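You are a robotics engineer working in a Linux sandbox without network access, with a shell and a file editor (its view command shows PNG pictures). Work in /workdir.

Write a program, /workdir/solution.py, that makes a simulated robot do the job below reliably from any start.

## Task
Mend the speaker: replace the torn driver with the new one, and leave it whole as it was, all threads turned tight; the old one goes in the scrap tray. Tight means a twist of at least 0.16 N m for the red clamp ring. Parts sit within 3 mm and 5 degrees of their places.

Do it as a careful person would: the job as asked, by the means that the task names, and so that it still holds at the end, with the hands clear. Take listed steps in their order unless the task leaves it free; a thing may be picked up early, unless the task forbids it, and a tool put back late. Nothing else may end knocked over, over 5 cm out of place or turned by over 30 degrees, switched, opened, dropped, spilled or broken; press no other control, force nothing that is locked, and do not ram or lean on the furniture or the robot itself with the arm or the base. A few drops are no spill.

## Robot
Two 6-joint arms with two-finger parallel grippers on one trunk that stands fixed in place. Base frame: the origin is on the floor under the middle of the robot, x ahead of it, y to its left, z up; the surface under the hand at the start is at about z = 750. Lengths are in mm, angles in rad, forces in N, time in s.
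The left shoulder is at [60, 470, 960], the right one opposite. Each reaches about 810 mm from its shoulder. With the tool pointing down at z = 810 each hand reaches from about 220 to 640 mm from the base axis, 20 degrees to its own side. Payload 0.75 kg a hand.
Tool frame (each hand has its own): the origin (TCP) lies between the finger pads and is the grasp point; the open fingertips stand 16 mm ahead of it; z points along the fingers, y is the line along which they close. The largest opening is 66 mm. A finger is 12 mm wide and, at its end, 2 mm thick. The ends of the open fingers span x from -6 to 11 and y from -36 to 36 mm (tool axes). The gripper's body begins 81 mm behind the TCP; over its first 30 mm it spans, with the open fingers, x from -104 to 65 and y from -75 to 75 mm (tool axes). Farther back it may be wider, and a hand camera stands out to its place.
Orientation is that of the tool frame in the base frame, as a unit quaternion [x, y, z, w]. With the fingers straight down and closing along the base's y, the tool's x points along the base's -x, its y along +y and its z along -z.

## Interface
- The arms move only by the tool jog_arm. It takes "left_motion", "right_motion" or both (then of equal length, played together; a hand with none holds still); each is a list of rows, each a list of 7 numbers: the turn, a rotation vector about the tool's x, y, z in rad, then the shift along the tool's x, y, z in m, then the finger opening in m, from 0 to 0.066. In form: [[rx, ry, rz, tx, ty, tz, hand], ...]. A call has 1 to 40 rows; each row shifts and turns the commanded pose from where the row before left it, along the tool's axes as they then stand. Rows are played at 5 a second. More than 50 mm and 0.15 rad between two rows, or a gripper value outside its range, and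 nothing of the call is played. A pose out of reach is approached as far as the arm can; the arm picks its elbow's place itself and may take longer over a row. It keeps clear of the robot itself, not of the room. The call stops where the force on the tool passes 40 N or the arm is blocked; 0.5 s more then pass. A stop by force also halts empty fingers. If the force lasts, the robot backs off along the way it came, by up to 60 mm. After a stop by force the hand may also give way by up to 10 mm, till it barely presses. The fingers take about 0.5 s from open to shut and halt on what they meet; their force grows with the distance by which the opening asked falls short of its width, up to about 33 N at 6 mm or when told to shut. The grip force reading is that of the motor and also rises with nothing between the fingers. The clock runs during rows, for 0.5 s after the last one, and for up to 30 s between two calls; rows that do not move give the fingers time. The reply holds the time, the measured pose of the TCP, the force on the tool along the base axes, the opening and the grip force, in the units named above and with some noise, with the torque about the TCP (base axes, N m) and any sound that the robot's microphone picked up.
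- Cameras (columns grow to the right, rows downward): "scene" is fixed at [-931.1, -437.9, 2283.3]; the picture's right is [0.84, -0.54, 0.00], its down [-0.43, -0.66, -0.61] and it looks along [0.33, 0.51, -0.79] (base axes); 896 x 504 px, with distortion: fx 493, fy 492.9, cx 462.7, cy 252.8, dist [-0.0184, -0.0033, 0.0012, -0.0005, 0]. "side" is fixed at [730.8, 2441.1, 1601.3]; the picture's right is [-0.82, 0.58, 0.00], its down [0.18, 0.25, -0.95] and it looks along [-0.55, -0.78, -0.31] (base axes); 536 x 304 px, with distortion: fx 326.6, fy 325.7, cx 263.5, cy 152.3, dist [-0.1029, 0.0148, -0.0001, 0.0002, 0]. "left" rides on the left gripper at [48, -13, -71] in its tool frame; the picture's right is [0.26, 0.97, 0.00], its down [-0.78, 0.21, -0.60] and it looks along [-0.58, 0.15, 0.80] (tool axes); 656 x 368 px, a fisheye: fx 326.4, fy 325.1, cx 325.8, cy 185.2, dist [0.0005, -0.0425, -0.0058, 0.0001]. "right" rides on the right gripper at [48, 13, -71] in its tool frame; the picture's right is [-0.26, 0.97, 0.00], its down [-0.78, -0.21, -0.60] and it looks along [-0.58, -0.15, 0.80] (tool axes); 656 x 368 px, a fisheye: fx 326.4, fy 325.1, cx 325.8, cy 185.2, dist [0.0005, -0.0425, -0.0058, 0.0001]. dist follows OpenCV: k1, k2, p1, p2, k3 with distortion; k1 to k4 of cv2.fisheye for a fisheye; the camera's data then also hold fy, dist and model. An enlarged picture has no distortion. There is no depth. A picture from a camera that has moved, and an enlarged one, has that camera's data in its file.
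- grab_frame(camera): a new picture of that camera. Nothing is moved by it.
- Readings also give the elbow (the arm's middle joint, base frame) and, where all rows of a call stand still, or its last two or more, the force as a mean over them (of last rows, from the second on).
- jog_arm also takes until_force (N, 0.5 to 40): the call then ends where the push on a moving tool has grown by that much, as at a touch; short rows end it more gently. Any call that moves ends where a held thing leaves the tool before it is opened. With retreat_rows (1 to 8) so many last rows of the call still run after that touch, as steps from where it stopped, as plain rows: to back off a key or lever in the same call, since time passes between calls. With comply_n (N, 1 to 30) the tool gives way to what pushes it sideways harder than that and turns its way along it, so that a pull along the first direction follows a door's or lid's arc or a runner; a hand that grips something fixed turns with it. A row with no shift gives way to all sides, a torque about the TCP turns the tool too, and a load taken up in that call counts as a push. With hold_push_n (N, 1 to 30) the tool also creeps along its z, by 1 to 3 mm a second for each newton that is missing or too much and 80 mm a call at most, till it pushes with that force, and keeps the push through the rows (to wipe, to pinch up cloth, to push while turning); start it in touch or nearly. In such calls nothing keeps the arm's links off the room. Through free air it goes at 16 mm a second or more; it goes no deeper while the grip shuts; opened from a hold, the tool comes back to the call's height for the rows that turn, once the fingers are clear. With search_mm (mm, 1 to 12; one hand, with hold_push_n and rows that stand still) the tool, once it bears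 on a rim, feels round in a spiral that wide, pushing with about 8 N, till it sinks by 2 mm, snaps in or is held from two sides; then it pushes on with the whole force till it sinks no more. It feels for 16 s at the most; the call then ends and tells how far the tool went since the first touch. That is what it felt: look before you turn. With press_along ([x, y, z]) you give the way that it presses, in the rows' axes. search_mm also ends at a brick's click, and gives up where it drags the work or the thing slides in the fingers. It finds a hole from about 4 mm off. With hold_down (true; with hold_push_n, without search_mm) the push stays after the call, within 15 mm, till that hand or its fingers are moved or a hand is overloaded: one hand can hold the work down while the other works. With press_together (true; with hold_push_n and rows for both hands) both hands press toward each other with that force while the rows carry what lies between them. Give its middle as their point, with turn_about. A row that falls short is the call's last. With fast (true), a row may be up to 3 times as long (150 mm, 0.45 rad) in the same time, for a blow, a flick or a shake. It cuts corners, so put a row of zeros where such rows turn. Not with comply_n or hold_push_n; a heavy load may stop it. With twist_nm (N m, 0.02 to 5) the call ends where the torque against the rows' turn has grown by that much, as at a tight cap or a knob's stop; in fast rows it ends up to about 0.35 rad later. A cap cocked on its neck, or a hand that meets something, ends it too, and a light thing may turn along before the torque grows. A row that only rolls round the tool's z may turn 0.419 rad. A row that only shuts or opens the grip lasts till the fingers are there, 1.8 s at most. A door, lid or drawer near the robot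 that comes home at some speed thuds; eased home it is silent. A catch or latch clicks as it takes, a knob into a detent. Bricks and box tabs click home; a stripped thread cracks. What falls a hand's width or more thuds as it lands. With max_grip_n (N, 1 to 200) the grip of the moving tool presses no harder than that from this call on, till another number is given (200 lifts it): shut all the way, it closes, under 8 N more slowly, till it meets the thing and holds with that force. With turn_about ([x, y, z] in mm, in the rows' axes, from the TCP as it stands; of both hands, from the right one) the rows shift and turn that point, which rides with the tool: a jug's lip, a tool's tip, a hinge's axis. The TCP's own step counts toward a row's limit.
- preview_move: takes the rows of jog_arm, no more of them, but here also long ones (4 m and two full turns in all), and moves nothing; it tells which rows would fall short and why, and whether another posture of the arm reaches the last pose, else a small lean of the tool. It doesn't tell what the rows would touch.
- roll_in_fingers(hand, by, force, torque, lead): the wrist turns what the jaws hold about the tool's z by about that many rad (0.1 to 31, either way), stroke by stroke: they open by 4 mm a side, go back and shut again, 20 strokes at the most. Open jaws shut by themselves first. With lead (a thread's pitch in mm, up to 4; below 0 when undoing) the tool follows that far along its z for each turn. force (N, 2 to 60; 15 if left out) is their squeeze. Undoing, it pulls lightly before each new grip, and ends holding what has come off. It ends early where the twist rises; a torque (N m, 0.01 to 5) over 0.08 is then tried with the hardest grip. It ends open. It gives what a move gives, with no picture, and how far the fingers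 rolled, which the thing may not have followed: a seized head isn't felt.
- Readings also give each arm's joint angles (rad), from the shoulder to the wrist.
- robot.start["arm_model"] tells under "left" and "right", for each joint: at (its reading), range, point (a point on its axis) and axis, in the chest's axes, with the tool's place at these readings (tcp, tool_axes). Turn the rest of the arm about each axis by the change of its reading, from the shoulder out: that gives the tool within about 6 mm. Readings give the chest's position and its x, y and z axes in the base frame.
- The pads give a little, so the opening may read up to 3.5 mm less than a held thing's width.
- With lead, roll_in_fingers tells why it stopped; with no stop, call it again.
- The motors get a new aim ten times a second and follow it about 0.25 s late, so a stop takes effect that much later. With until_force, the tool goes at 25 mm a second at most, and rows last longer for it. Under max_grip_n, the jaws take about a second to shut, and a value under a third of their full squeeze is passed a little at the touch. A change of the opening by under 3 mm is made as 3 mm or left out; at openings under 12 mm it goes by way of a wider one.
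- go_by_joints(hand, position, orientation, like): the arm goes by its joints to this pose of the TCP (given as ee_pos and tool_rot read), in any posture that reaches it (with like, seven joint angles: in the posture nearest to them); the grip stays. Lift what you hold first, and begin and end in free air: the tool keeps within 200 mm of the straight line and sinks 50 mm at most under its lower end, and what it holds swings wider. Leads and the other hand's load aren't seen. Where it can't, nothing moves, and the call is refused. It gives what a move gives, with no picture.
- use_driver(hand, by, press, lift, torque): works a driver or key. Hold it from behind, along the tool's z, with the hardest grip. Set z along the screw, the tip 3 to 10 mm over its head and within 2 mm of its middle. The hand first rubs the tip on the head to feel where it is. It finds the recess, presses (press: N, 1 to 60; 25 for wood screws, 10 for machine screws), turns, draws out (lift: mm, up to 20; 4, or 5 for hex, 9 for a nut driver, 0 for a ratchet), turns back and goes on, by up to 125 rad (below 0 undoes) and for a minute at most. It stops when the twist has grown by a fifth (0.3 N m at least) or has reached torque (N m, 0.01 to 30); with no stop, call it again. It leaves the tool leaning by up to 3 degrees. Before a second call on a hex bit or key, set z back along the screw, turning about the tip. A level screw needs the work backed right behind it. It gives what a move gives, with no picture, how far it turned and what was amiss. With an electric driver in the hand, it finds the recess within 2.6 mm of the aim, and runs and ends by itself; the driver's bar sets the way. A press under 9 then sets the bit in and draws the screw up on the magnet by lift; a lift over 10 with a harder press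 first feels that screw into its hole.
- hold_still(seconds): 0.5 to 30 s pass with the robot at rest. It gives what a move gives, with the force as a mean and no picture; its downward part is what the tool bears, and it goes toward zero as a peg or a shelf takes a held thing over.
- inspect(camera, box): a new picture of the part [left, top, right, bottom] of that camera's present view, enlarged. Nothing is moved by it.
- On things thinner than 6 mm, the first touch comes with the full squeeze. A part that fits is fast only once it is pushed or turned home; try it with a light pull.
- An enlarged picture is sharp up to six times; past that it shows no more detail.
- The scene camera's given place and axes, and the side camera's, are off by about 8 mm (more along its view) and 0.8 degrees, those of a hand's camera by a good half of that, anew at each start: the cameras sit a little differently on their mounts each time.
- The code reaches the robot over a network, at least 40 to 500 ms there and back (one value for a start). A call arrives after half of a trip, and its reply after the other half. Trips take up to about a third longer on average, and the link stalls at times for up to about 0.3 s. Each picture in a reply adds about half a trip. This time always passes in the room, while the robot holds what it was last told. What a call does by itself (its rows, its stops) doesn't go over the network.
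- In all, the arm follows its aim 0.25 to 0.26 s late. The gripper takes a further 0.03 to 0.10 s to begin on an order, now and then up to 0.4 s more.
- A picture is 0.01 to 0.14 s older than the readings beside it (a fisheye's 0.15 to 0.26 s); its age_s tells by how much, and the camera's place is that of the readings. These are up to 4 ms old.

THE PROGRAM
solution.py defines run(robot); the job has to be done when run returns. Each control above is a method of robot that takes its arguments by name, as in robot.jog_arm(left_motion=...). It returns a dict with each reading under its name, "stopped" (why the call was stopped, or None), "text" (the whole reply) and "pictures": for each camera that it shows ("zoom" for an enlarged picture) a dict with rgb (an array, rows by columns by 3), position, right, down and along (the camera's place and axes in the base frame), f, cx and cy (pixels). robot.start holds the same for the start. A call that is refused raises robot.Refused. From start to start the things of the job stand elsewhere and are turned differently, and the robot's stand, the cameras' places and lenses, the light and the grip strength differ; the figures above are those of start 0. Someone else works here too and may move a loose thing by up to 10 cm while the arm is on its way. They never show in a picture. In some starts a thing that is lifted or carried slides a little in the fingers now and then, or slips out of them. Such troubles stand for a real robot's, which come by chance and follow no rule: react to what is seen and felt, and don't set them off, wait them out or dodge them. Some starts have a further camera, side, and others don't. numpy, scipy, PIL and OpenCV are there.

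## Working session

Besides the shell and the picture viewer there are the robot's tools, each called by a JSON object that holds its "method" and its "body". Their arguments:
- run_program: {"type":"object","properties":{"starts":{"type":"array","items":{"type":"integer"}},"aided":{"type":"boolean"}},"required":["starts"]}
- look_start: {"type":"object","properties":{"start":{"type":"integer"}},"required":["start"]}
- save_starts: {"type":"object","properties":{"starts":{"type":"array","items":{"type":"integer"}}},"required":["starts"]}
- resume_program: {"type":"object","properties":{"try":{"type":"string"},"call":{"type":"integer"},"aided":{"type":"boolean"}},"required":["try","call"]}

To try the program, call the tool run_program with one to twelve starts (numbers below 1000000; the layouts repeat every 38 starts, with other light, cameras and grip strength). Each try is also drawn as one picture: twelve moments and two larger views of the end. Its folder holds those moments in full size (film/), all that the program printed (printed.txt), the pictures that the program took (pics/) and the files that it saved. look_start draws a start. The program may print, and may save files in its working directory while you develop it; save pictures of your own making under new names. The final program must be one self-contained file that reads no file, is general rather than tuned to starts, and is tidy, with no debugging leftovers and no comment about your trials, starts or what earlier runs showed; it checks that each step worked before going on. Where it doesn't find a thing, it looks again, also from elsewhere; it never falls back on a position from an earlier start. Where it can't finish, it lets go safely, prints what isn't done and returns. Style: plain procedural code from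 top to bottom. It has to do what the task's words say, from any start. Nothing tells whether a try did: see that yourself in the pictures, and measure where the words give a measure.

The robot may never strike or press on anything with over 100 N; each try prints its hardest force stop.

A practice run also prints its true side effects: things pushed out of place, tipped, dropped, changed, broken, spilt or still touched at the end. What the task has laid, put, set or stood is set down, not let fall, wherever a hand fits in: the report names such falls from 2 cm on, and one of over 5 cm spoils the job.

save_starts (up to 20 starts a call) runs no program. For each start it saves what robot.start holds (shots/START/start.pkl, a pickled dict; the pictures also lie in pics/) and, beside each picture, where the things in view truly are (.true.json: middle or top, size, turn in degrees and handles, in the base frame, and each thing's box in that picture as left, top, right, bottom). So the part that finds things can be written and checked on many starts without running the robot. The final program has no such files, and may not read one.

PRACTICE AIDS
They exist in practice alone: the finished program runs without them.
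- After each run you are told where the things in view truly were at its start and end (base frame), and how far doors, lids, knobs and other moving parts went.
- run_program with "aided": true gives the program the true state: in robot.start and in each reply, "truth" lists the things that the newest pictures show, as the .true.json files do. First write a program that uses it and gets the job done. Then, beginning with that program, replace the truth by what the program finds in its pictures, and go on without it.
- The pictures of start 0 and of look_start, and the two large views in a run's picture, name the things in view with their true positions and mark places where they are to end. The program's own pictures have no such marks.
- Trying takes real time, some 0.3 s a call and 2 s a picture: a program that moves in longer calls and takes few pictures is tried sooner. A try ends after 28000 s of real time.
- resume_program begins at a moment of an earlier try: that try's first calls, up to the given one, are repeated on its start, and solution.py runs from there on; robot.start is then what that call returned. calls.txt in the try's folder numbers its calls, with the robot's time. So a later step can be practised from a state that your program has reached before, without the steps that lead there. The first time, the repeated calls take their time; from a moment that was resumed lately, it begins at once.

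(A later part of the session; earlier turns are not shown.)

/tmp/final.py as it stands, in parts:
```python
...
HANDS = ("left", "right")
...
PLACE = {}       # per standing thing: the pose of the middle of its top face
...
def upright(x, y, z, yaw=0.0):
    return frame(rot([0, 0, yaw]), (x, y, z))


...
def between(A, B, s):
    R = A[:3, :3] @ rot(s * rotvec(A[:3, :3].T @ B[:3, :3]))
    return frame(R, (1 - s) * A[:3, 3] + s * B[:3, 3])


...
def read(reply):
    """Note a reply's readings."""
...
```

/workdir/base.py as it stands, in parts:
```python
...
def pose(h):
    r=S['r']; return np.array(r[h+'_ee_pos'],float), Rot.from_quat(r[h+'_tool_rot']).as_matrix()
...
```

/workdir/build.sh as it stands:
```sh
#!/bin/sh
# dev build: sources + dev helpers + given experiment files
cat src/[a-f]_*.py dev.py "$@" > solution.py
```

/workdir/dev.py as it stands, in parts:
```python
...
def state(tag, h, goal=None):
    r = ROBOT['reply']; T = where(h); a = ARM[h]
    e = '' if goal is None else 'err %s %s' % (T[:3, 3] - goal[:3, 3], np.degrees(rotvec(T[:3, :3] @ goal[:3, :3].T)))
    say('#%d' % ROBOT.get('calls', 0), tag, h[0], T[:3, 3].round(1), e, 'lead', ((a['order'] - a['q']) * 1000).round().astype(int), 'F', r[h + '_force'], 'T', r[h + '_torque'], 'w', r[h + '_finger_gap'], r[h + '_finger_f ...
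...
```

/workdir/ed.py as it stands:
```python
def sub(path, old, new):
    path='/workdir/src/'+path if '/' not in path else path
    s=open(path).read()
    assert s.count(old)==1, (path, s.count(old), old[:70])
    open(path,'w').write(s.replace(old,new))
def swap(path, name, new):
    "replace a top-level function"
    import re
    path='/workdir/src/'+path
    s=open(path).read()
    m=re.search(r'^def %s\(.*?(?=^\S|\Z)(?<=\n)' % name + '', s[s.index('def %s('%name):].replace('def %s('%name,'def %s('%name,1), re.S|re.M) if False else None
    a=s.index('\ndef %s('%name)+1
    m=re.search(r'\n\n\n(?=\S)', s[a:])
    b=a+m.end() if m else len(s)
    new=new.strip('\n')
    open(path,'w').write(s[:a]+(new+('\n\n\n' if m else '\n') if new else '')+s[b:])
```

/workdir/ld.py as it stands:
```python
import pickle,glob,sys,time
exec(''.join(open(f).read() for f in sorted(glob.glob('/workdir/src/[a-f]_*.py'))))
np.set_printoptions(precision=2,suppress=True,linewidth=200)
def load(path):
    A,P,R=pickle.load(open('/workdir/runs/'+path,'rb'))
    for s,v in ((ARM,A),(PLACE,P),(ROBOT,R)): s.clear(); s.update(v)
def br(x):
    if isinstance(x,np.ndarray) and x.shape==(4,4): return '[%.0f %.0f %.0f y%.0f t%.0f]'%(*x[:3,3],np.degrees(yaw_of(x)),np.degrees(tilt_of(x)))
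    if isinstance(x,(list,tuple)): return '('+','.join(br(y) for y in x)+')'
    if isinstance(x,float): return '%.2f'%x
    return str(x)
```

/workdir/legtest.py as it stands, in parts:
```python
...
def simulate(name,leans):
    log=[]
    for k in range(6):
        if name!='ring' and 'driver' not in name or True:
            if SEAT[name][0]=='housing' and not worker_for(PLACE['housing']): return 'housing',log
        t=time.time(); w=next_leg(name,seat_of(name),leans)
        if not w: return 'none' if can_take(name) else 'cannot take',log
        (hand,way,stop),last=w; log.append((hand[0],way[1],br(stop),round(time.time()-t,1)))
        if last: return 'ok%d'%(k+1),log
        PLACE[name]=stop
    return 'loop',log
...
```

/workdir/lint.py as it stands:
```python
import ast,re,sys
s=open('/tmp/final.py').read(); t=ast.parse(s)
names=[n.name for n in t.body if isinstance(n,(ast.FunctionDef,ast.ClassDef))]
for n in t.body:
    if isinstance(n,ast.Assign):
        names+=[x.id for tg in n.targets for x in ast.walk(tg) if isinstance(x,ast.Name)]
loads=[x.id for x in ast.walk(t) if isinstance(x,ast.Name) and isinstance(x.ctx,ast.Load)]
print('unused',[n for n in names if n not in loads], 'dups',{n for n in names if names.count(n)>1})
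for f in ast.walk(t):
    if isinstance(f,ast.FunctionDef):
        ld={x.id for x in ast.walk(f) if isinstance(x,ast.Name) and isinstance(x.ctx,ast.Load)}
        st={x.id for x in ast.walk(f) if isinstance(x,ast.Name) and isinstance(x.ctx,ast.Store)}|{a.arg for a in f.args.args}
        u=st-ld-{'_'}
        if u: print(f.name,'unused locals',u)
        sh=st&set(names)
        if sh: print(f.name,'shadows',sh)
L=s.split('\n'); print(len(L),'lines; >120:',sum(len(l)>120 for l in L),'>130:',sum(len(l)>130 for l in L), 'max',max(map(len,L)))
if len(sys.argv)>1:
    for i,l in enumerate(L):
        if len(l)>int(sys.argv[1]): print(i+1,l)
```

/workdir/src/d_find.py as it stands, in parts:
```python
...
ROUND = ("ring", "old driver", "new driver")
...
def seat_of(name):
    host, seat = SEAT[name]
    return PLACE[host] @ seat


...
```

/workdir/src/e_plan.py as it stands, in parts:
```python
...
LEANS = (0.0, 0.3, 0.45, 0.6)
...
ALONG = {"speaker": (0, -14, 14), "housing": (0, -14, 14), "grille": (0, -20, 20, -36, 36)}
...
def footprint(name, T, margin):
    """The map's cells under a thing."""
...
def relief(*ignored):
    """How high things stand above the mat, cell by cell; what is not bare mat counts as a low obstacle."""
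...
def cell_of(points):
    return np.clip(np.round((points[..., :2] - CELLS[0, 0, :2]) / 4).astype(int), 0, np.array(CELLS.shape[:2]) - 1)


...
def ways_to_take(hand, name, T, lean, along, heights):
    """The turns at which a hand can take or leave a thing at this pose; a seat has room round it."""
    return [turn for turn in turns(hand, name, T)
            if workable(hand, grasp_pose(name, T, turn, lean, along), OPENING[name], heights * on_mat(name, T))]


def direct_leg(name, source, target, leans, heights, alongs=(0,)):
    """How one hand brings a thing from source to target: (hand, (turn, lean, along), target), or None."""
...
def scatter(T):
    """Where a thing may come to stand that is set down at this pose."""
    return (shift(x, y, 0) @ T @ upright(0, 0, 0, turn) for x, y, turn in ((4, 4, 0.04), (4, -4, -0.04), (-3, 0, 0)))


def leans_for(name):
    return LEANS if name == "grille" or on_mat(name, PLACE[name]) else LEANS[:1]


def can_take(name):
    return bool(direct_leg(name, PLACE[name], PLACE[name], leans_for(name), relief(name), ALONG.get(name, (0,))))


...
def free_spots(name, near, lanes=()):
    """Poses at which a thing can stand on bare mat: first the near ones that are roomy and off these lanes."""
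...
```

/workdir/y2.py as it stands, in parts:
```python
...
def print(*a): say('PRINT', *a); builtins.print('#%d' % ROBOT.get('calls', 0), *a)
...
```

```bash
cd /workdir && cat src/b_move.py
```

```text
# ---------------------------------------------------------------- moving
# The joints are soft and stick. Each is commanded a little ahead of where it is to go.

PLAY = np.array([[-2, 3], [-46, -3], [-14, 3], [-4, 4], [-8, 3], [-4, 4]]) / 1000  # backward, forward
STIFFNESS = np.array([90, 200, 200, 12, 40, 11.0])                                # N m per rad
FINE = [0, 1, 4, 5]                                                               # waist, shoulder, wrist, roll


def read(reply):
    """Note a reply's readings."""
    ROBOT["reply"] = reply
    ROBOT["heard"] += str(reply.get("heard", ""))
    for hand, arm in ARM.items():
        q = np.array(reply[hand + "_joint angles"])[JOINTS]
        T, J = forward(hand, q)
        miss = np.array(reply[hand + "_ee_pos"]) - T[:3, 3]
        arm["q"] = q + J[:3].T @ np.linalg.solve(J[:3] @ J[:3].T + 150.0 ** 2 * np.eye(3), miss)
        arm["width"] = reply[hand + "_finger_gap"]
    return reply


def latched():
    """Whether the grille was last heard snapping on rather than popping off."""
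    return ROBOT["heard"].rfind("snap") >= ROBOT["heard"].rfind("pop")


def set_up(robot):
    start = robot.start
    for store in (ROBOT, ARM, PLACE):
        store.clear()
    ROBOT.update(robot=robot, lens={hand: start["pictures"][hand] for hand in HANDS}, sightings=[],
                 heard="", threaded=True, undone=0.0, fallen=set(), tried=[], bare=np.ones(CELLS.shape[:2], bool))
    chest = np.array([0, 0, start["chest position"][2]])
    for hand in HANDS:
        model = start["arm_model"][hand]
        axis = np.array(model["axis"])[JOINTS]
        ARM[hand] = {"at": np.array(model["at"])[JOINTS], "range": np.array(model["range"])[JOINTS],
                     "point": np.array(model["point"])[JOINTS] + chest,
                     "axis": axis / np.linalg.norm(axis, axis=1)[:, None],
                     "tool": frame(square_up(model["tool_axes"]).T, model["tcp"] + chest),
                     "fault": np.zeros(18), "mount": MOUNT[hand], "play": PLAY.copy(),
                     "opening": 66.0, "grips": None, "holds": None, "grasp": None,
                     "parked": False, "anchored": False}
    read(start)
    for arm in ARM.values():
        arm["order"] = arm["q"] + PLAY.mean(1)


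def where(hand):
    return true_tool(hand, ARM[hand]["q"])[0]


def play(hand, orders, **options):
    """Play a list of commanded joint angles."""
    arm, todo = ARM[hand], [ARM[hand]["order"]]
    arm["parked"] = False
    for order in orders:
        step = gap_between(forward(hand, todo[-1])[0], forward(hand, order)[0])
        turn = 0.4 if (order[:5] == todo[-1][:5]).all() else 0.14
        count = int(max(np.linalg.norm(step[:3]) / 45, np.linalg.norm(step[3:]) / turn)) + 1
        todo += list(np.linspace(todo[-1], order, count + 1)[1:])
    for first in range(0, len(todo) - 1, 40):
        poses = [forward(hand, order)[0] for order in todo[first:first + 41]]
        steps = [gap_between(a, b) for a, b in zip(poses, poses[1:])]
        rows = [[*step[3:].tolist(), *(step[:3] / 1000).tolist(), arm["opening"] / 1000] for step in steps]
        reply = read(ROBOT["robot"].jog_arm(**{hand + "_motion": rows}, **options))
        arm["order"] = todo[first + len(rows)]
        if reply["stopped"]:   # each arm's command is then its pose at the stop, with its sag made up for
            for each in ARM.values():
                each.update(order=each["q"] + each["play"].mean(1), anchored=False)
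            arm["order"][5] -= forward(hand, arm["q"])[1][3:, 5] @ reply[hand + "_torque"] / STIFFNESS[5]
        if arm["grips"] and arm["width"] < WIDTH[arm["grips"]] - 5:
            name, arm["grips"] = arm["grips"], None
            raise Mishap("the %s slipped out of the fingers" % name)
        if reply["stopped"]:
            break
    return reply


def follow(hand, path, free=True):
    """Make the joints follow a path in spite of their friction; in free air, learn that friction."""
    arm = ARM[hand]
    if min(q[4] for q in path) < 0.12:
        raise Mishap("the %s wrist would have to straighten" % hand)
    low, high = arm["play"].T
    orders, way, rest = [], np.zeros(6), path[0]
    for q in path[1:]:
        moving = np.abs(q - rest) > 0.0005
        way, rest = np.where(moving, np.sign(q - rest), way), np.where(moving, q, rest)
        lead = (low + high) / 2 + way * (high - low) / 2
        orders += [rest + lead] if orders else [path[0] + lead, rest + lead]
    if play(hand, orders + orders[-1:])["stopped"]:
        raise Mishap("the %s hand ran into something" % hand)
    for j in np.flatnonzero(way) if free else ():
        end = int(way[j] > 0)
        change = 0.5 * np.clip(rest[j] - arm["q"][j], -0.015, 0.015)
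        arm["play"][j, end] += change
        if arm["play"][j, 1] - arm["play"][j, 0] < 0.5 * np.ptp(PLAY[j]):
            arm["play"][j, 1 - end] += change
    arm["play"] = np.clip(arm["play"], PLAY - 0.03, PLAY + 0.03)


def move(hand, *goals, step=20.0, free=True):
    """Go along straight lines through these poses."""
    path, T = [ARM[hand]["q"]], where(hand)
    for goal in goals:
        gap = gap_between(T, goal)
        count = int(max(np.linalg.norm(gap[:3]) / step, np.linalg.norm(gap[3:]) / 0.09)) + 1
        for k in range(1, count + 1):
            path.append(solve(hand, between(T, goal, k / count), path[-1])[0])
        T = goal
    follow(hand, path, free)


def steer(hand, q, goal, joints):
    """The angles at which the tool has goal's position and turn about its z, if only these joints move."""
    q = q.copy()
    for _ in range(3):
        T, J = true_tool(hand, q)
        miss = np.r_[goal[:3, 3] - T[:3, 3], 100 * gap_between(T, goal)[5]]
        J = np.vstack([J[:3], 100 * T[:3, 2] @ J[3:]])[:, joints]
        q[joints] += np.linalg.solve(J.T @ J + 20 ** 2 * np.eye(len(joints)), J.T @ miss)
    return q


def short_way(hand, q, goal, step=2.5):
    """A straight path that leaves out the elbow, whose jerks are too coarse for fine work."""
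    start = true_tool(hand, q)[0]
    count = int(np.linalg.norm(goal[:3, 3] - start[:3, 3]) / step) + 1
    return list(np.linspace(q, steer(hand, q, goal, FINE), count + 1))


def creep(hand, goal, free=False):
    follow(hand, short_way(hand, ARM[hand]["q"], goal), free)


def settle(hand, goal, within, height=2.5):
    """Correct a hand in free air until it is this close to the goal sideways, and in height."""
    for rounds in range(6):
        T = where(hand)
        above, turn = T[2, 3] - goal[2, 3], np.abs(gap_between(T, goal)[3:])
        if above > 8 and rounds:
            raise Mishap("the hand came down on something")
        if turn[:2].max() > 0.03:
            move(hand, goal, step=5)
        elif distance(T, goal) > within or abs(above) > height or turn[2] > 0.01:
            creep(hand, raised(goal, above) if abs(above) < height else goal, free=True)
        else:
            break


def shoulder_to(hand, q, z):
    """The angles at which the tool is at this height, if only the shoulder moves."""
    q = q.copy()
    for _ in range(3):
        T, J = true_tool(hand, q)
        q[1] += (z - T[2, 3]) / J[2, 1]
    return q


def thread_through(hand, gate, depth):
    """Pass exactly through a pose, by the shoulder alone once the other joints are set, and go on straight down."""
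    arm, z = ARM[hand], gate[2, 3]
    q = solve(hand, gate, arm["q"])[0]
    move(hand, true_tool(hand, shoulder_to(hand, q, z + 7))[0], step=5)
    for _ in range(8):
        miss = gap_between(true_tool(hand, shoulder_to(hand, arm["q"], z))[0], gate)
        if np.hypot(*miss[:2]) < 0.5 and abs(miss[5]) < 0.006:
            break
        q = steer(hand, arm["q"], gate, FINE)
        q[1] = arm["q"][1] if where(hand)[2, 3] > z + 3.5 else shoulder_to(hand, q, z + 7)[1]
        follow(hand, [arm["q"], q])
    arc = list(np.linspace(arm["q"], shoulder_to(hand, arm["q"], z - 3), 6))
    follow(hand, arc[:-1] + short_way(hand, arc[-1], raised(gate, -depth)), free=False)


def anchor(hand):
    """Rows are steps from the robot's commanded pose; after the start or a stop, set that to a known one."""
    arm = ARM[hand]
    order = arm["q"] + PLAY.mean(1)
    T = forward(hand, order)[0]
    try:
        read(ROBOT["robot"].go_by_joints(hand=hand, position=T[:3, 3].tolist(),
                                         orientation=Rotation.from_matrix(T[:3, :3]).as_quat().tolist(),
                                         like=list(ROBOT["reply"][hand + "_joint angles"])))
    except ROBOT["robot"].Refused:
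        return
    arm.update(order=order, play=PLAY.copy(), anchored=True)


def swing(hand, goal):
    """Go to a pose joint by joint, through free air."""
    start, end = ARM[hand]["q"], posture(hand, goal)
    if end is None:
        raise Mishap("a pose is out of the %s hand's reach" % hand)
    count = 2
    while True:
        path = list(np.linspace(start, end, count))
        poses = [forward(hand, q)[0] for q in path]
        steps = np.array([gap_between(a, b) for a, b in zip(poses, poses[1:])])
        excess = np.linalg.norm(steps.reshape(-1, 2, 3) / [[25], [0.12]], axis=2).max()
        if excess <= 1:
            return follow(hand, path)
        count = int(count * excess) + 1


def travel(hand, goal):
    """Take an empty hand up, over and down to a pose."""
    if where(hand)[2, 3] < TRAVEL - 10:
        move(hand, aloft(where(hand)), step=12)
    if not ARM[hand]["anchored"]:
        anchor(hand)
    swing(hand, aloft(goal))
    if goal[2, 3] < TRAVEL:
        move(hand, goal, step=12)


def park(hand):
    if not ARM[hand]["parked"]:
        travel(hand, tool((340, SIDE[hand] * 330, 960), -SIDE[hand] * 0.4))
        ARM[hand]["parked"] = True


def relax(hand):
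    """Command the middle of each joint's play: the hand stays put and bears on nothing."""
    arm = ARM[hand]
    order = arm["q"] + arm["play"].mean(1)
    return play(hand, [(arm["order"] + order) / 2, order])


def bear_down(hand, force):
    """Press straight down on what the hand touches."""
    arm = ARM[hand]
    J = forward(hand, arm["q"])[1]
    way = np.sign(np.linalg.solve(J, [0, 0, -1, 0, 0, 0])) * [0, 1, 0, 0, 0, 0]
    order = arm["q"] + arm["play"].mean(1) + way * np.ptp(arm["play"], axis=1) / 2 - force * J[2] / 1000 / STIFFNESS
    return play(hand, list(np.linspace(arm["order"], order, 5)[1:]) + [order])


def grip(hand, opening):
    ARM[hand].update(opening=float(opening), grips=None)
    play(hand, [ARM[hand]["order"]])
    return ARM[hand]["width"]


def roll(hand, angle, step, **options):
    """Roll the wrist alone to this angle; above 0 lies anticlockwise, seen from above."""
    arm = ARM[hand]
    order = np.r_[arm["order"][:5], angle * roll_sense(hand)]
    count = int(abs(order[5] - arm["order"][5]) / step) + 1
    return play(hand, list(np.linspace(arm["order"], order, count + 1)[1:]) + [order], **options)


def roll_sense(hand):
    return np.sign(forward(hand, ARM[hand]["q"])[1][5, 5])


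def rolled(hand):
    return ARM[hand]["q"][5] * roll_sense(hand)
```

```bash
cd /workdir && cat > t119.py <<'EOF'
exec(open('/workdir/ld.py').read())
load('051_start119/state.pkl'); PLACE.pop('speaker')
PLACE['housing']=upright(422,-99,787,np.radians(-73)); PLACE['grille']=upright(519,-30,783,np.radians(-70)); PLACE['ring']=seat_of('ring'); PLACE['new driver']=seat_of('new driver')
print({k:br(v) for k,v in PLACE.items()})
name='grille'; H=relief(name)
def holds_at(T,leans=LEANS,alongs=(0,)):
    return {(hand[0], round(turn,1), lean, along) for along, lean, hand in product(alongs, leans, HANDS) for turn in ways_to_take(hand, name, T, lean, along, H)}
print('source',sorted(holds_at(PLACE[name],LEANS,ALONG[name])))
print('target',sorted(holds_at(seat_of(name),LEANS[:1],ALONG[name][:3])))
spots=list(free_spots(name,between(PLACE[name],seat_of(name),0.5))); print(len(spots))
t=time.time()
hubs=[s for s in spots if direct_leg(name,s,seat_of(name),LEANS[:1],H)]
print(len(hubs),time.time()-t,[br(h) for h in hubs[:20]])
U=set()
for h in hubs: U|=holds_at(h)
print(sorted(U))
img=np.uint8(np.clip(H*4,0,255)); img=cv2.cvtColor(img,cv2.COLOR_GRAY2BGR)
for s in spots: c=cell_of(s[:3,3]); img[c[0],c[1]]=(0,160,0)
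for s in hubs: c=cell_of(s[:3,3]); img[c[0],c[1]]=(0,0,255)
img[footprint(name,PLACE[name],1)]//=2; img[footprint(name,PLACE[name],1),0]=200
cv2.imwrite('/tmp/m.png',cv2.resize(img[::-1,::-1],None,fx=4,fy=4,interpolation=0))
EOF
python t119.py
```

```text
{'tray': '[466 -264 781 y-90 t0]', 'old driver': '[466 -264 789 y-90 t0]', 'housing': '[422 -99 787 y-73 t0]', 'grille': '[519 -30 783 y-70 t0]', 'ring': '[416 -78 808 y-73 t0]', 'new driver': '[416 -78 806 y-73 t0]'}
source [('l', 0, 0.45, -36), ('l', 0, 0.45, -20), ('l', 0, 0.6, -36), ('l', 0, 0.6, -20), ('l', 0, 0.6, 0)]
target [('r', 0, 0.0, -20), ('r', 0, 0.0, 0), ('r', 0, 0.0, 20), ('r', 3.1, 0.0, -20), ('r', 3.1, 0.0, 0), ('r', 3.1, 0.0, 20)]
2857
128 3.128080368041992 ['[562 -184 783 y-72 t0]', '[538 -148 783 y-63 t0]', '[562 -184 783 y-63 t0]', '[514 -112 783 y-72 t0]', '[562 -184 783 y-54 t0]', '[562 -184 783 y-80 t0]', '[562 -196 783 y-72 t0]', '[562 -184 783 y-89 t0]', '[550 -172 783 y-63 t0]', '[526 -124 783 y-97 t0]', '[514 -112 783 y-80 t0]', '[562 -196 783 y-89 t0]', '[514 -124 783 y-72 t0]', '[562 -196 783 y-80 t0]', '[550 -172 783 y-72 t0]', '[562 -184 783 y-46 t0]', '[538 -160 783 y-63 t0]', '[550 -172 783 y-54 t0]', '[562 -196 783 y-63 t0]', '[514 -124 783 y-80 t0]']
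[('r', 0, 0.0, 0), ('r', 0, 0.3, 0), ('r', 0, 0.45, 0), ('r', 0, 0.6, 0), ('r', 3.1, 0.0, 0), ('r', 3.1, 0.3, 0), ('r', 3.1, 0.45, 0), ('r', 3.1, 0.6, 0)]
```

View /tmp/m.png

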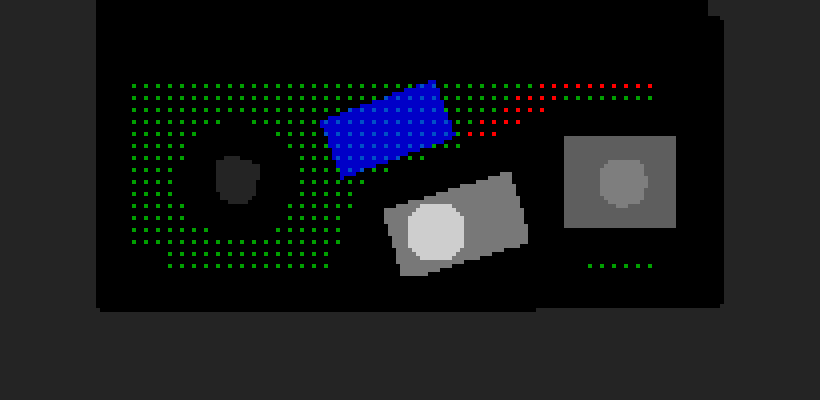

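```bash
cd /workdir && cat > p1.py <<'EOF'
from ed import *
swap('e_plan.py','next_leg','''
def grasps_at(name, T, heights):
    """All grasps with which a thing can be taken or left at this pose."""
    return {(hand, lean, turn * (name not in ROUND)) for hand, lean in product(HANDS, LEANS)
            for turn in ways_to_take(hand, name, T, lean, 0, heights)}


def next_leg(name, target, leans):
    """The first leg of a thing's way to a target and whether it is the last, or None; else it ends on the bare mat."""
    if not can_take(name):
        return None
    source, heights, alongs, first_leans = PLACE[name], relief(name), ALONG.get(name, (0,)), leans_for(name)
    leg = direct_leg(name, source, target, [lean for lean in leans if lean in first_leans], heights, alongs[:3])
    if leg:
        return leg, True
    spots = list(free_spots(name, between(source, target, 0.5)))

    def relay(leads_on):
        fallback = None
        for spot in filter(leads_on, spots):
            leg = direct_leg(name, source, spot, first_leans, heights, alongs)
            if leg and all(map(leads_on, scatter(spot))):
                return leg
            fallback = fallback or leg
        return fallback

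    def one_leg_off(T):
        return direct_leg(name, T, target, leans, heights)

    leg = relay(one_leg_off)
    if not leg:   # then a leaning hand has to bring it nearer in between
        useful = set().union(*[grasps_at(name, spot, heights) for spot in filter(one_leg_off, spots)])
        leg = relay(lambda T: useful & grasps_at(name, T, heights))
    return leg and (leg, False)
''')
EOF
python p1.py && sed -i 's/>420/>240/' legtest.py && (timeout 560 python legtest.py 0 > /tmp/l0.txt 2>&1 & timeout 560 python legtest.py 1 > /tmp/l1.txt 2>&1; wait; cut -c1-260 /tmp/l0.txt /tmp/l1.txt)
```

```text
('ok3', [('l', 0.6, '[526 -52 783 y-80 t0]', 11.0), ('r', 0.6, '[562 -196 783 y-77 t0]', 1.7), ('r', 0.0, '[422 -99 813 y-73 t0]', 0.0)])
('ok1', [('r', 0.0, '[415 -216 784 y-130 t0]', 0.0)])
039_start48/cp259.pkl grille [547 -66 783 y-71 t0] housing [365 -75 789 y-82 t0] cannot take []
039_start46/cp206.pkl grille [490 -237 783 y-90 t0] housing [366 -79 789 y-88 t0] cannot take []
039_start46/cp206.pkl grille [491 -238 783 y-92 t0] housing [366 -79 789 y-88 t0] cannot take []
039_start44/cp130.pkl grille [446 -42 784 y-35 t0] housing [408 -110 787 y-43 t0] cannot take []
039_start44/cp130.pkl grille [462 -57 784 y-34 t0] housing [408 -110 787 y-43 t0] cannot take []
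046_start101/cp203.pkl grille [483 -245 783 y-84 t0] housing [388 -85 788 y-38 t0] cannot take []
039_start43/cp413.pkl grille [558 -80 785 y-68 t0] housing [421 -106 789 y-75 t0] cannot take []
039_start40/cp186.pkl ring [411 -118 776 y121 t0] housing [348 -65 789 y-86 t0] cannot take []
046_start106/cp160.pkl grille [558 -25 783 y-93 t0] housing [357 -75 787 y-89 t0] none []
046_start106/cp160.pkl grille [559 -27 783 y-96 t0] housing [357 -75 787 y-89 t0] none []
[((np.str_('grille'), 'cannot take'), 7), ((np.str_('grille'), 'none'), 2), ((np.str_('grille'), 'ok1'), 90), ((np.str_('grille'), 'ok2'), 79), ((np.str_('grille'), 'ok3'), 4), ((np.str_('new driver'), 'ok1'), 23), ((np.str_('new driver'), 'ok2'), 25), ((np.st
039_start39/cp341.pkl grille [483 -183 783 y-88 t0] housing [335 -66 788 y-90 t0] cannot take []
051_start119/cp272.pkl grille [577 -37 784 y-75 t0] housing [416 -110 789 y-71 t0] cannot take []
046_start103/cp192.pkl grille [475 -213 785 y-92 t0] housing [358 -46 789 y-85 t0] cannot take []
049_start111/cp376.pkl grille [574 149 782 y-89 t0] housing [353 61 789 y-87 t0] cannot take []
046_start105/cp242.pkl ring [305 228 774 y115 t0] housing [333 141 788 y-88 t0] cannot take []
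039_start48/cp209.pkl grille [547 -89 783 y-71 t0] housing [367 -73 789 y-83 t0] cannot take []
046_start102/cp352.pkl grille [574 88 783 y-95 t0] housing [346 60 789 y-96 t0] cannot take []
046_start109/cp177.pkl grille [467 -126 783 y-79 t0] housing [396 -124 788 y-80 t0] cannot take []
[((np.str_('grille'), 'cannot take'), 7), ((np.str_('grille'), 'ok1'), 80), ((np.str_('grille'), 'ok2'), 73), ((np.str_('grille'), 'ok3'), 7), ((np.str_('new driver'), 'ok1'), 22), ((np.str_('new driver'), 'ok2'), 23), ((np.str_('ring'), 'cannot take'), 1), ((
```

```bash
cd /workdir && cat src/[a-f]_*.py > /tmp/final.py && python lint.py 120; cat y2.py | head -60; cat lg.sh; ./build.sh y2.py
```

```text
unused ['run'] dups set()
2235 lines; >120: 0 >130: 0 max 120
for n in ('survey', 'anchor', 'take_stock', 'look_for', 'calibrate', 'loosen', 'press_on', 'locate', 'find', 'reach_for', 'carry', 'let_go', 'set_down', 'fit_in', 'looks_seated', 'stand_up', 'withdraw', 'clear_hands', 'regrip_ring', 'housing_turn', 'unscrew', 'lifts_off', 'tighten', 'screw_on', 'bring', 'pull_grille', 'remove_grille', 'remove_ring', 'scrap_old_driver', 'insert_new_driver', 'refit_ring', 'refit_grille', 'return_speaker', 'next_leg', 'spot_aside', 'work_spot', 'thread_through'): nest(n)
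trace('settle', lambda r, h, g, *w: state('      settled', h, g))
trace('grip', lambda r, h, o: state('      grip %d' % o, h))
trace('bear_down', lambda r, h, f: state('      bear %d' % f, h))
trace('roll', lambda r, h, a, *x, **k: state('      roll %.2f q %.3f tw %.2f' % (a, rolled(h), twist(h)), h))
trace('move', lambda r, h, *g, **k: state('      moved', h, g[-1]))
trace('see_held', lambda r, h, *a: say('      see_held', r, ARM[h]['grasp'][:3, 3], 'tilt %.1f' % np.degrees(tilt_of(held(h))), brief(held(h)), truth(TRUE_NAME[ARM[h]['holds']])))
trace('attempt', lambda r, *a: checkpoint())
trace('thread_through', lambda r, h, g, d: state('      through', h, g))
import builtins
def print(*a): say('PRINT', *a); builtins.print('#%d' % ROBOT.get('calls', 0), *a)
_run = run
run = wrap_run(_run)
#!/bin/sh
# lg.sh RUN_start FROM TO [filter-out]: log between two call numbers
awk -v a=$2 -v b=$3 '{ if (match($0,/^ *#[0-9]+/)) { s=substr($0,RSTART,RLENGTH); gsub(/[ #]/,"",s); c=s+0 } if (c>=a && c<=b) print }' runs/$1/log.txt | grep -vE "${4:-^$}" | sed -E "s/ lead \[/ L[/; s/\{'name': '[a-z ]*', //; s/'size': [^]]*\], //; s/  +/ /g; s/([0-9]\.[0-9]{2})[0-9]+/\1/g" | cut -c1-${W:-170}
```

{"method": "run_program", "body": {"starts": [114,119,123,124,47,51,52,53], "aided": true}}

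```text
start 114: the program ran to its end; ended at 659 s after 358 calls; force stops 0; side effects: none; picture: runs/052_start114/film.png
truly, at the start (base frame, mm): black speaker housing middle [356.0, 71.0, 777.0], turned -88.0 degrees; new driver middle [371.0, -64.0, 769.0], turned -63.0 degrees; grey speaker grille middle [356.0, 71.0, 800.0], turned -88.0 degrees; scrap top [418.0, -215.0, 761.0], turned -90.0 degrees; scrap tray middle [418.0, -215.0, 768.0], turned -90.0 degrees; teal kit board middle [448.0, -5.0, 758.0], turned -90.0 degrees; leaflet middle [738.0, -5.0, 883.0], turned -90.0 degrees
truly, at the end (base frame, mm): black speaker housing middle [342.0, 80.0, 777.0], turned -90.0 degrees; grey speaker grille middle [342.0, 80.0, 800.0], turned -90.0 degrees; torn driver middle [420.0, -213.0, 773.0], turned -100.0 degrees; scrap top [418.0, -215.0, 761.0], turned -90.0 degrees; scrap tray middle [418.0, -215.0, 768.0], turned -90.0 degrees; teal kit board middle [448.0, -5.0, 758.0], turned -90.0 degrees; yellow cloth middle [704.0, 422.0, 772.0], its own corners [[594.0, 391.0, 751.0], [717.0, 386.0, 751.0], [748.0, 503.0, 751.0], [675.0, 368.0, 772.0]], 18% lying open
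truly, parts that move: spares box lid flap turns from 90 (shut) to 0 (open) degrees: 0 at the start, 0 to 0 on the way, 0 at the end; spares box lid turns from 90 (shut) to 0 (open) degrees: -0 at the start, -0 to -0 on the way, -0 at the end; spares box right lid wing turns from 90 (shut) to 0 (open) degrees: 0 at the start, 0 to 0 on the way, 0 at the end
#358 The speaker is mended.

start 119: the program ran to its end; ended at 850 s after 440 calls; force stops 0; side effects: none; picture: runs/052_start119/film.png
truly, at the start (base frame, mm): black speaker housing middle [437.0, -46.0, 777.0], turned -64.0 degrees; new driver middle [472.0, 161.0, 769.0], turned 66.0 degrees; grey speaker grille middle [437.0, -46.0, 800.0], turned -64.0 degrees; scrap top [468.0, -265.0, 761.0], turned -90.0 degrees; teal kit board middle [498.0, -55.0, 758.0], turned -90.0 degrees; scrap tray middle [468.0, -265.0, 768.0], turned -90.0 degrees
truly, at the end (base frame, mm): black speaker housing middle [438.0, -45.0, 777.0], turned -64.0 degrees; new driver middle [429.0, -25.0, 794.0], turned 45.0 degrees; red clamp ring middle [428.0, -25.0, 800.0], turned -67.0 degrees; grey speaker grille middle [438.0, -45.0, 800.0], turned -64.0 degrees; torn driver middle [469.0, -264.0, 773.0], turned -91.0 degrees; scrap top [468.0, -265.0, 761.0], turned -90.0 degrees; scrap tray middle [468.0, -265.0, 768.0], turned -90.0 degrees; teal kit board middle [498.0, -55.0, 758.0], turned -90.0 degrees
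truly, parts that move: spares box lid flap turns from 90 (shut) to 0 (open) degrees: 0 at the start, 0 to 0 on the way, 0 at the end; spares box lid turns from 90 (shut) to 0 (open) degrees: -0 at the start, -0 to -0 on the way, -0 at the end; spares box left lid wing turns from 90 (shut) to 0 (open) degrees: 0 at the start, 0 to 0 on the way, 0 at the end; spares box right lid wing turns from 90 (shut) to 0 (open) degrees: 0 at the start, 0 to 0 on the way, 0 at the end; spares box back wall turns from 90 (shut) to 0 (open) degrees: -0 at the start, -0 to -0 on the way, -0 at the end; spares box left back ear turns from 90 (shut) to 0 (open) degrees: 0 at the start, 0 to 0 on the way, 0 at the end
#440 The speaker is mended.

start 123: the program ran to its end; ended at 863 s after 432 calls; force stops 0; side effects: none; picture: runs/052_start123/film.png
truly, at the start (base frame, mm): black speaker housing middle [512.0, 148.0, 777.0], turned -114.0 degrees; new driver middle [337.0, 94.0, 769.0], turned -32.0 degrees; grey speaker grille middle [512.0, 148.0, 800.0], turned -114.0 degrees; scrap top [418.0, -215.0, 761.0], turned -90.0 degrees; scrap tray middle [418.0, -215.0, 768.0], turned -90.0 degrees; teal kit board middle [448.0, -5.0, 758.0], turned -90.0 degrees; leaflet middle [737.0, -18.0, 883.0], turned -93.0 degrees
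truly, at the end (base frame, mm): black speaker housing middle [514.0, 148.0, 777.0], turned -114.0 degrees; grey speaker grille middle [514.0, 148.0, 800.0], turned -114.0 degrees; torn driver middle [419.0, -215.0, 773.0], turned -108.0 degrees; scrap top [418.0, -215.0, 761.0], turned -90.0 degrees; scrap tray middle [418.0, -215.0, 768.0], turned -90.0 degrees; teal kit board middle [448.0, -5.0, 758.0], turned -90.0 degrees; yellow cloth middle [704.0, 422.0, 772.0], its own corners [[594.0, 391.0, 751.0], [718.0, 385.0, 751.0], [748.0, 502.0, 751.0], [675.0, 368.0, 772.0]], 18% lying open
#432 The speaker is mended.

start 124: the program ran to its end; ended at 796 s after 422 calls; force stops 0; side effects: none; picture: runs/052_start124/film.png
truly, at the start (base frame, mm): black speaker housing middle [458.0, -81.0, 777.0], turned -83.0 degrees; new driver middle [358.0, 187.0, 769.0], turned -90.0 degrees; grey speaker grille middle [458.0, -81.0, 800.0], turned -83.0 degrees; scrap top [408.0, -217.0, 761.0], turned -91.0 degrees; scrap tray middle [408.0, -217.0, 768.0], turned -91.0 degrees; teal kit board middle [440.0, -8.0, 758.0], turned -91.0 degrees; leaflet middle [729.0, -10.0, 883.0], turned -87.0 degrees
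truly, at the end (base frame, mm): black speaker housing middle [459.0, -81.0, 777.0], turned -84.0 degrees; new driver middle [457.0, -60.0, 794.0], turned -116.0 degrees; red clamp ring middle [457.0, -59.0, 800.0], turned -58.0 degrees; grey speaker grille middle [459.0, -81.0, 800.0], turned -84.0 degrees; torn driver middle [411.0, -216.0, 773.0], turned -99.0 degrees; scrap top [408.0, -217.0, 761.0], turned -91.0 degrees; scrap tray middle [408.0, -217.0, 768.0], turned -91.0 degrees; teal kit board middle [440.0, -8.0, 758.0], turned -91.0 degrees; yellow cloth middle [704.0, 422.0, 772.0], its own corners [[594.0, 391.0, 751.0], [718.0, 385.0, 751.0], [748.0, 502.0, 751.0], [675.0, 368.0, 772.0]], 18% lying open
truly, parts that move: spares box lid flap turns from 90 (shut) to 0 (open) degrees: 0 at the start, 0 to 0 on the way, 0 at the end; spares box lid turns from 90 (shut) to 0 (open) degrees: -0 at the start, -0 to -0 on the way, -0 at the end
#422 The speaker is mended.

start 47: the program ran to its end; ended at 854 s after 414 calls; force stops 0; side effects: none; picture: runs/052_start47/film.png
truly, at the start (base frame, mm): black speaker housing middle [512.0, 148.0, 777.0], turned -114.0 degrees; new driver middle [337.0, 94.0, 769.0], turned -32.0 degrees; grey speaker grille middle [512.0, 148.0, 800.0], turned -114.0 degrees; scrap top [418.0, -215.0, 761.0], turned -90.0 degrees; teal kit board middle [448.0, -5.0, 758.0], turned -90.0 degrees; scrap tray middle [418.0, -215.0, 768.0], turned -90.0 degrees
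truly, at the end (base frame, mm): black speaker housing middle [515.0, 148.0, 777.0], turned -114.0 degrees; grey speaker grille middle [515.0, 148.0, 800.0], turned -114.0 degrees; torn driver middle [420.0, -214.0, 773.0], turned -106.0 degrees; scrap top [418.0, -215.0, 761.0], turned -90.0 degrees; scrap tray middle [418.0, -215.0, 768.0], turned -90.0 degrees; teal kit board middle [448.0, -5.0, 758.0], turned -90.0 degrees; yellow cloth middle [704.0, 422.0, 772.0], its own corners [[594.0, 391.0, 751.0], [718.0, 385.0, 751.0], [748.0, 502.0, 751.0], [675.0, 368.0, 772.0]], 18% lying open
truly, parts that move: spares box lid flap turns from 90 (shut) to 0 (open) degrees: 0 at the start, 0 to 0 on the way, 0 at the end; spares box lid turns from 90 (shut) to 0 (open) degrees: -0 at the start, -0 to -0 on the way, -0 at the end
#414 The speaker is mended.

start 51: the program ran to its end; ended at 1058 s after 443 calls; force stops 0; side effects: none; picture: runs/052_start51/film.png
truly, at the start (base frame, mm): black speaker housing middle [494.0, 101.0, 777.0], turned -125.0 degrees; new driver middle [396.0, 193.0, 769.0], turned -168.0 degrees; grey speaker grille middle [494.0, 101.0, 800.0], turned -125.0 degrees; scrap top [413.0, -225.0, 761.0], turned -88.0 degrees; scrap tray middle [413.0, -225.0, 768.0], turned -88.0 degrees; teal kit board middle [437.0, -14.0, 758.0], turned -88.0 degrees
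truly, at the end (base frame, mm): black speaker housing middle [496.0, 101.0, 777.0], turned -124.0 degrees; grey speaker grille middle [496.0, 101.0, 800.0], turned -124.0 degrees; scrap top [414.0, -224.0, 761.0], turned -88.0 degrees; scrap tray middle [414.0, -224.0, 768.0], turned -88.0 degrees; teal kit board middle [437.0, -14.0, 758.0], turned -88.0 degrees; yellow cloth middle [704.0, 422.0, 772.0], its own corners [[594.0, 391.0, 751.0], [718.0, 385.0, 751.0], [748.0, 502.0, 751.0], [675.0, 368.0, 772.0]], 18% lying open
truly, parts that move: spares box lid flap turns from 90 (shut) to 0 (open) degrees: 0 at the start, 0 to 0 on the way, 0 at the end
#409 Once more: the grip has loosened the grille
#443 The speaker is mended.

start 52: the program ran to its end; ended at 929 s after 469 calls; force stops 0; side effects: none; picture: runs/052_start52/film.png
truly, at the start (base frame, mm): black speaker housing middle [454.0, 36.0, 777.0], turned -124.0 degrees; new driver middle [501.0, 167.0, 769.0], turned 164.0 degrees; grey speaker grille middle [454.0, 36.0, 800.0], turned -124.0 degrees; scrap top [403.0, -215.0, 761.0], turned -92.0 degrees; scrap tray middle [403.0, -215.0, 768.0], turned -92.0 degrees; teal kit board middle [439.0, -6.0, 758.0], turned -92.0 degrees; leaflet middle [737.0, -1.0, 883.0], turned -89.0 degrees
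truly, at the end (base frame, mm): black speaker housing middle [454.0, 33.0, 777.0], turned -124.0 degrees; new driver middle [467.0, 51.0, 794.0], turned 120.0 degrees; grey speaker grille middle [454.0, 33.0, 800.0], turned -124.0 degrees; torn driver middle [407.0, -213.0, 773.0], turned -91.0 degrees; scrap top [404.0, -215.0, 761.0], turned -92.0 degrees; scrap tray middle [404.0, -215.0, 768.0], turned -92.0 degrees; teal kit board middle [439.0, -6.0, 758.0], turned -92.0 degrees; yellow cloth middle [704.0, 422.0, 772.0], its own corners [[594.0, 391.0, 751.0], [717.0, 386.0, 751.0], [748.0, 503.0, 751.0], [675.0, 368.0, 772.0]], 18% lying open
#217 Once more: the old driver is not where it was
#226 Once more: the old driver has moved
#469 The speaker is mended.

start 53: the program ran to its end; ended at 1176 s after 535 calls; force stops 0; side effects: none; picture: runs/052_start53/film.png
truly, at the start (base frame, mm): black speaker housing middle [388.0, -17.0, 777.0], turned -113.0 degrees; new driver middle [346.0, 179.0, 769.0], turned 126.0 degrees; grey speaker grille middle [388.0, -17.0, 800.0], turned -113.0 degrees; scrap top [396.0, -214.0, 761.0], turned -91.0 degrees; scrap tray middle [396.0, -214.0, 768.0], turned -91.0 degrees; teal kit board middle [430.0, -5.0, 758.0], turned -91.0 degrees
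truly, at the end (base frame, mm): black speaker housing middle [387.0, -17.0, 777.0], turned -113.0 degrees; grey speaker grille middle [387.0, -17.0, 800.0], turned -113.0 degrees; torn driver middle [396.0, -217.0, 773.0], turned -112.0 degrees; scrap top [396.0, -217.0, 761.0], turned -91.0 degrees; scrap tray middle [396.0, -217.0, 768.0], turned -91.0 degrees; teal kit board middle [430.0, -5.0, 758.0], turned -91.0 degrees; yellow cloth middle [704.0, 422.0, 772.0], its own corners [[594.0, 391.0, 751.0], [717.0, 386.0, 751.0], [748.0, 503.0, 751.0], [675.0, 368.0, 772.0]], 18% lying open
#239 Once more: the old driver slipped out of the fingers
#320 Once more: the new driver slipped out of the fingers
#535 The speaker is mended.
```

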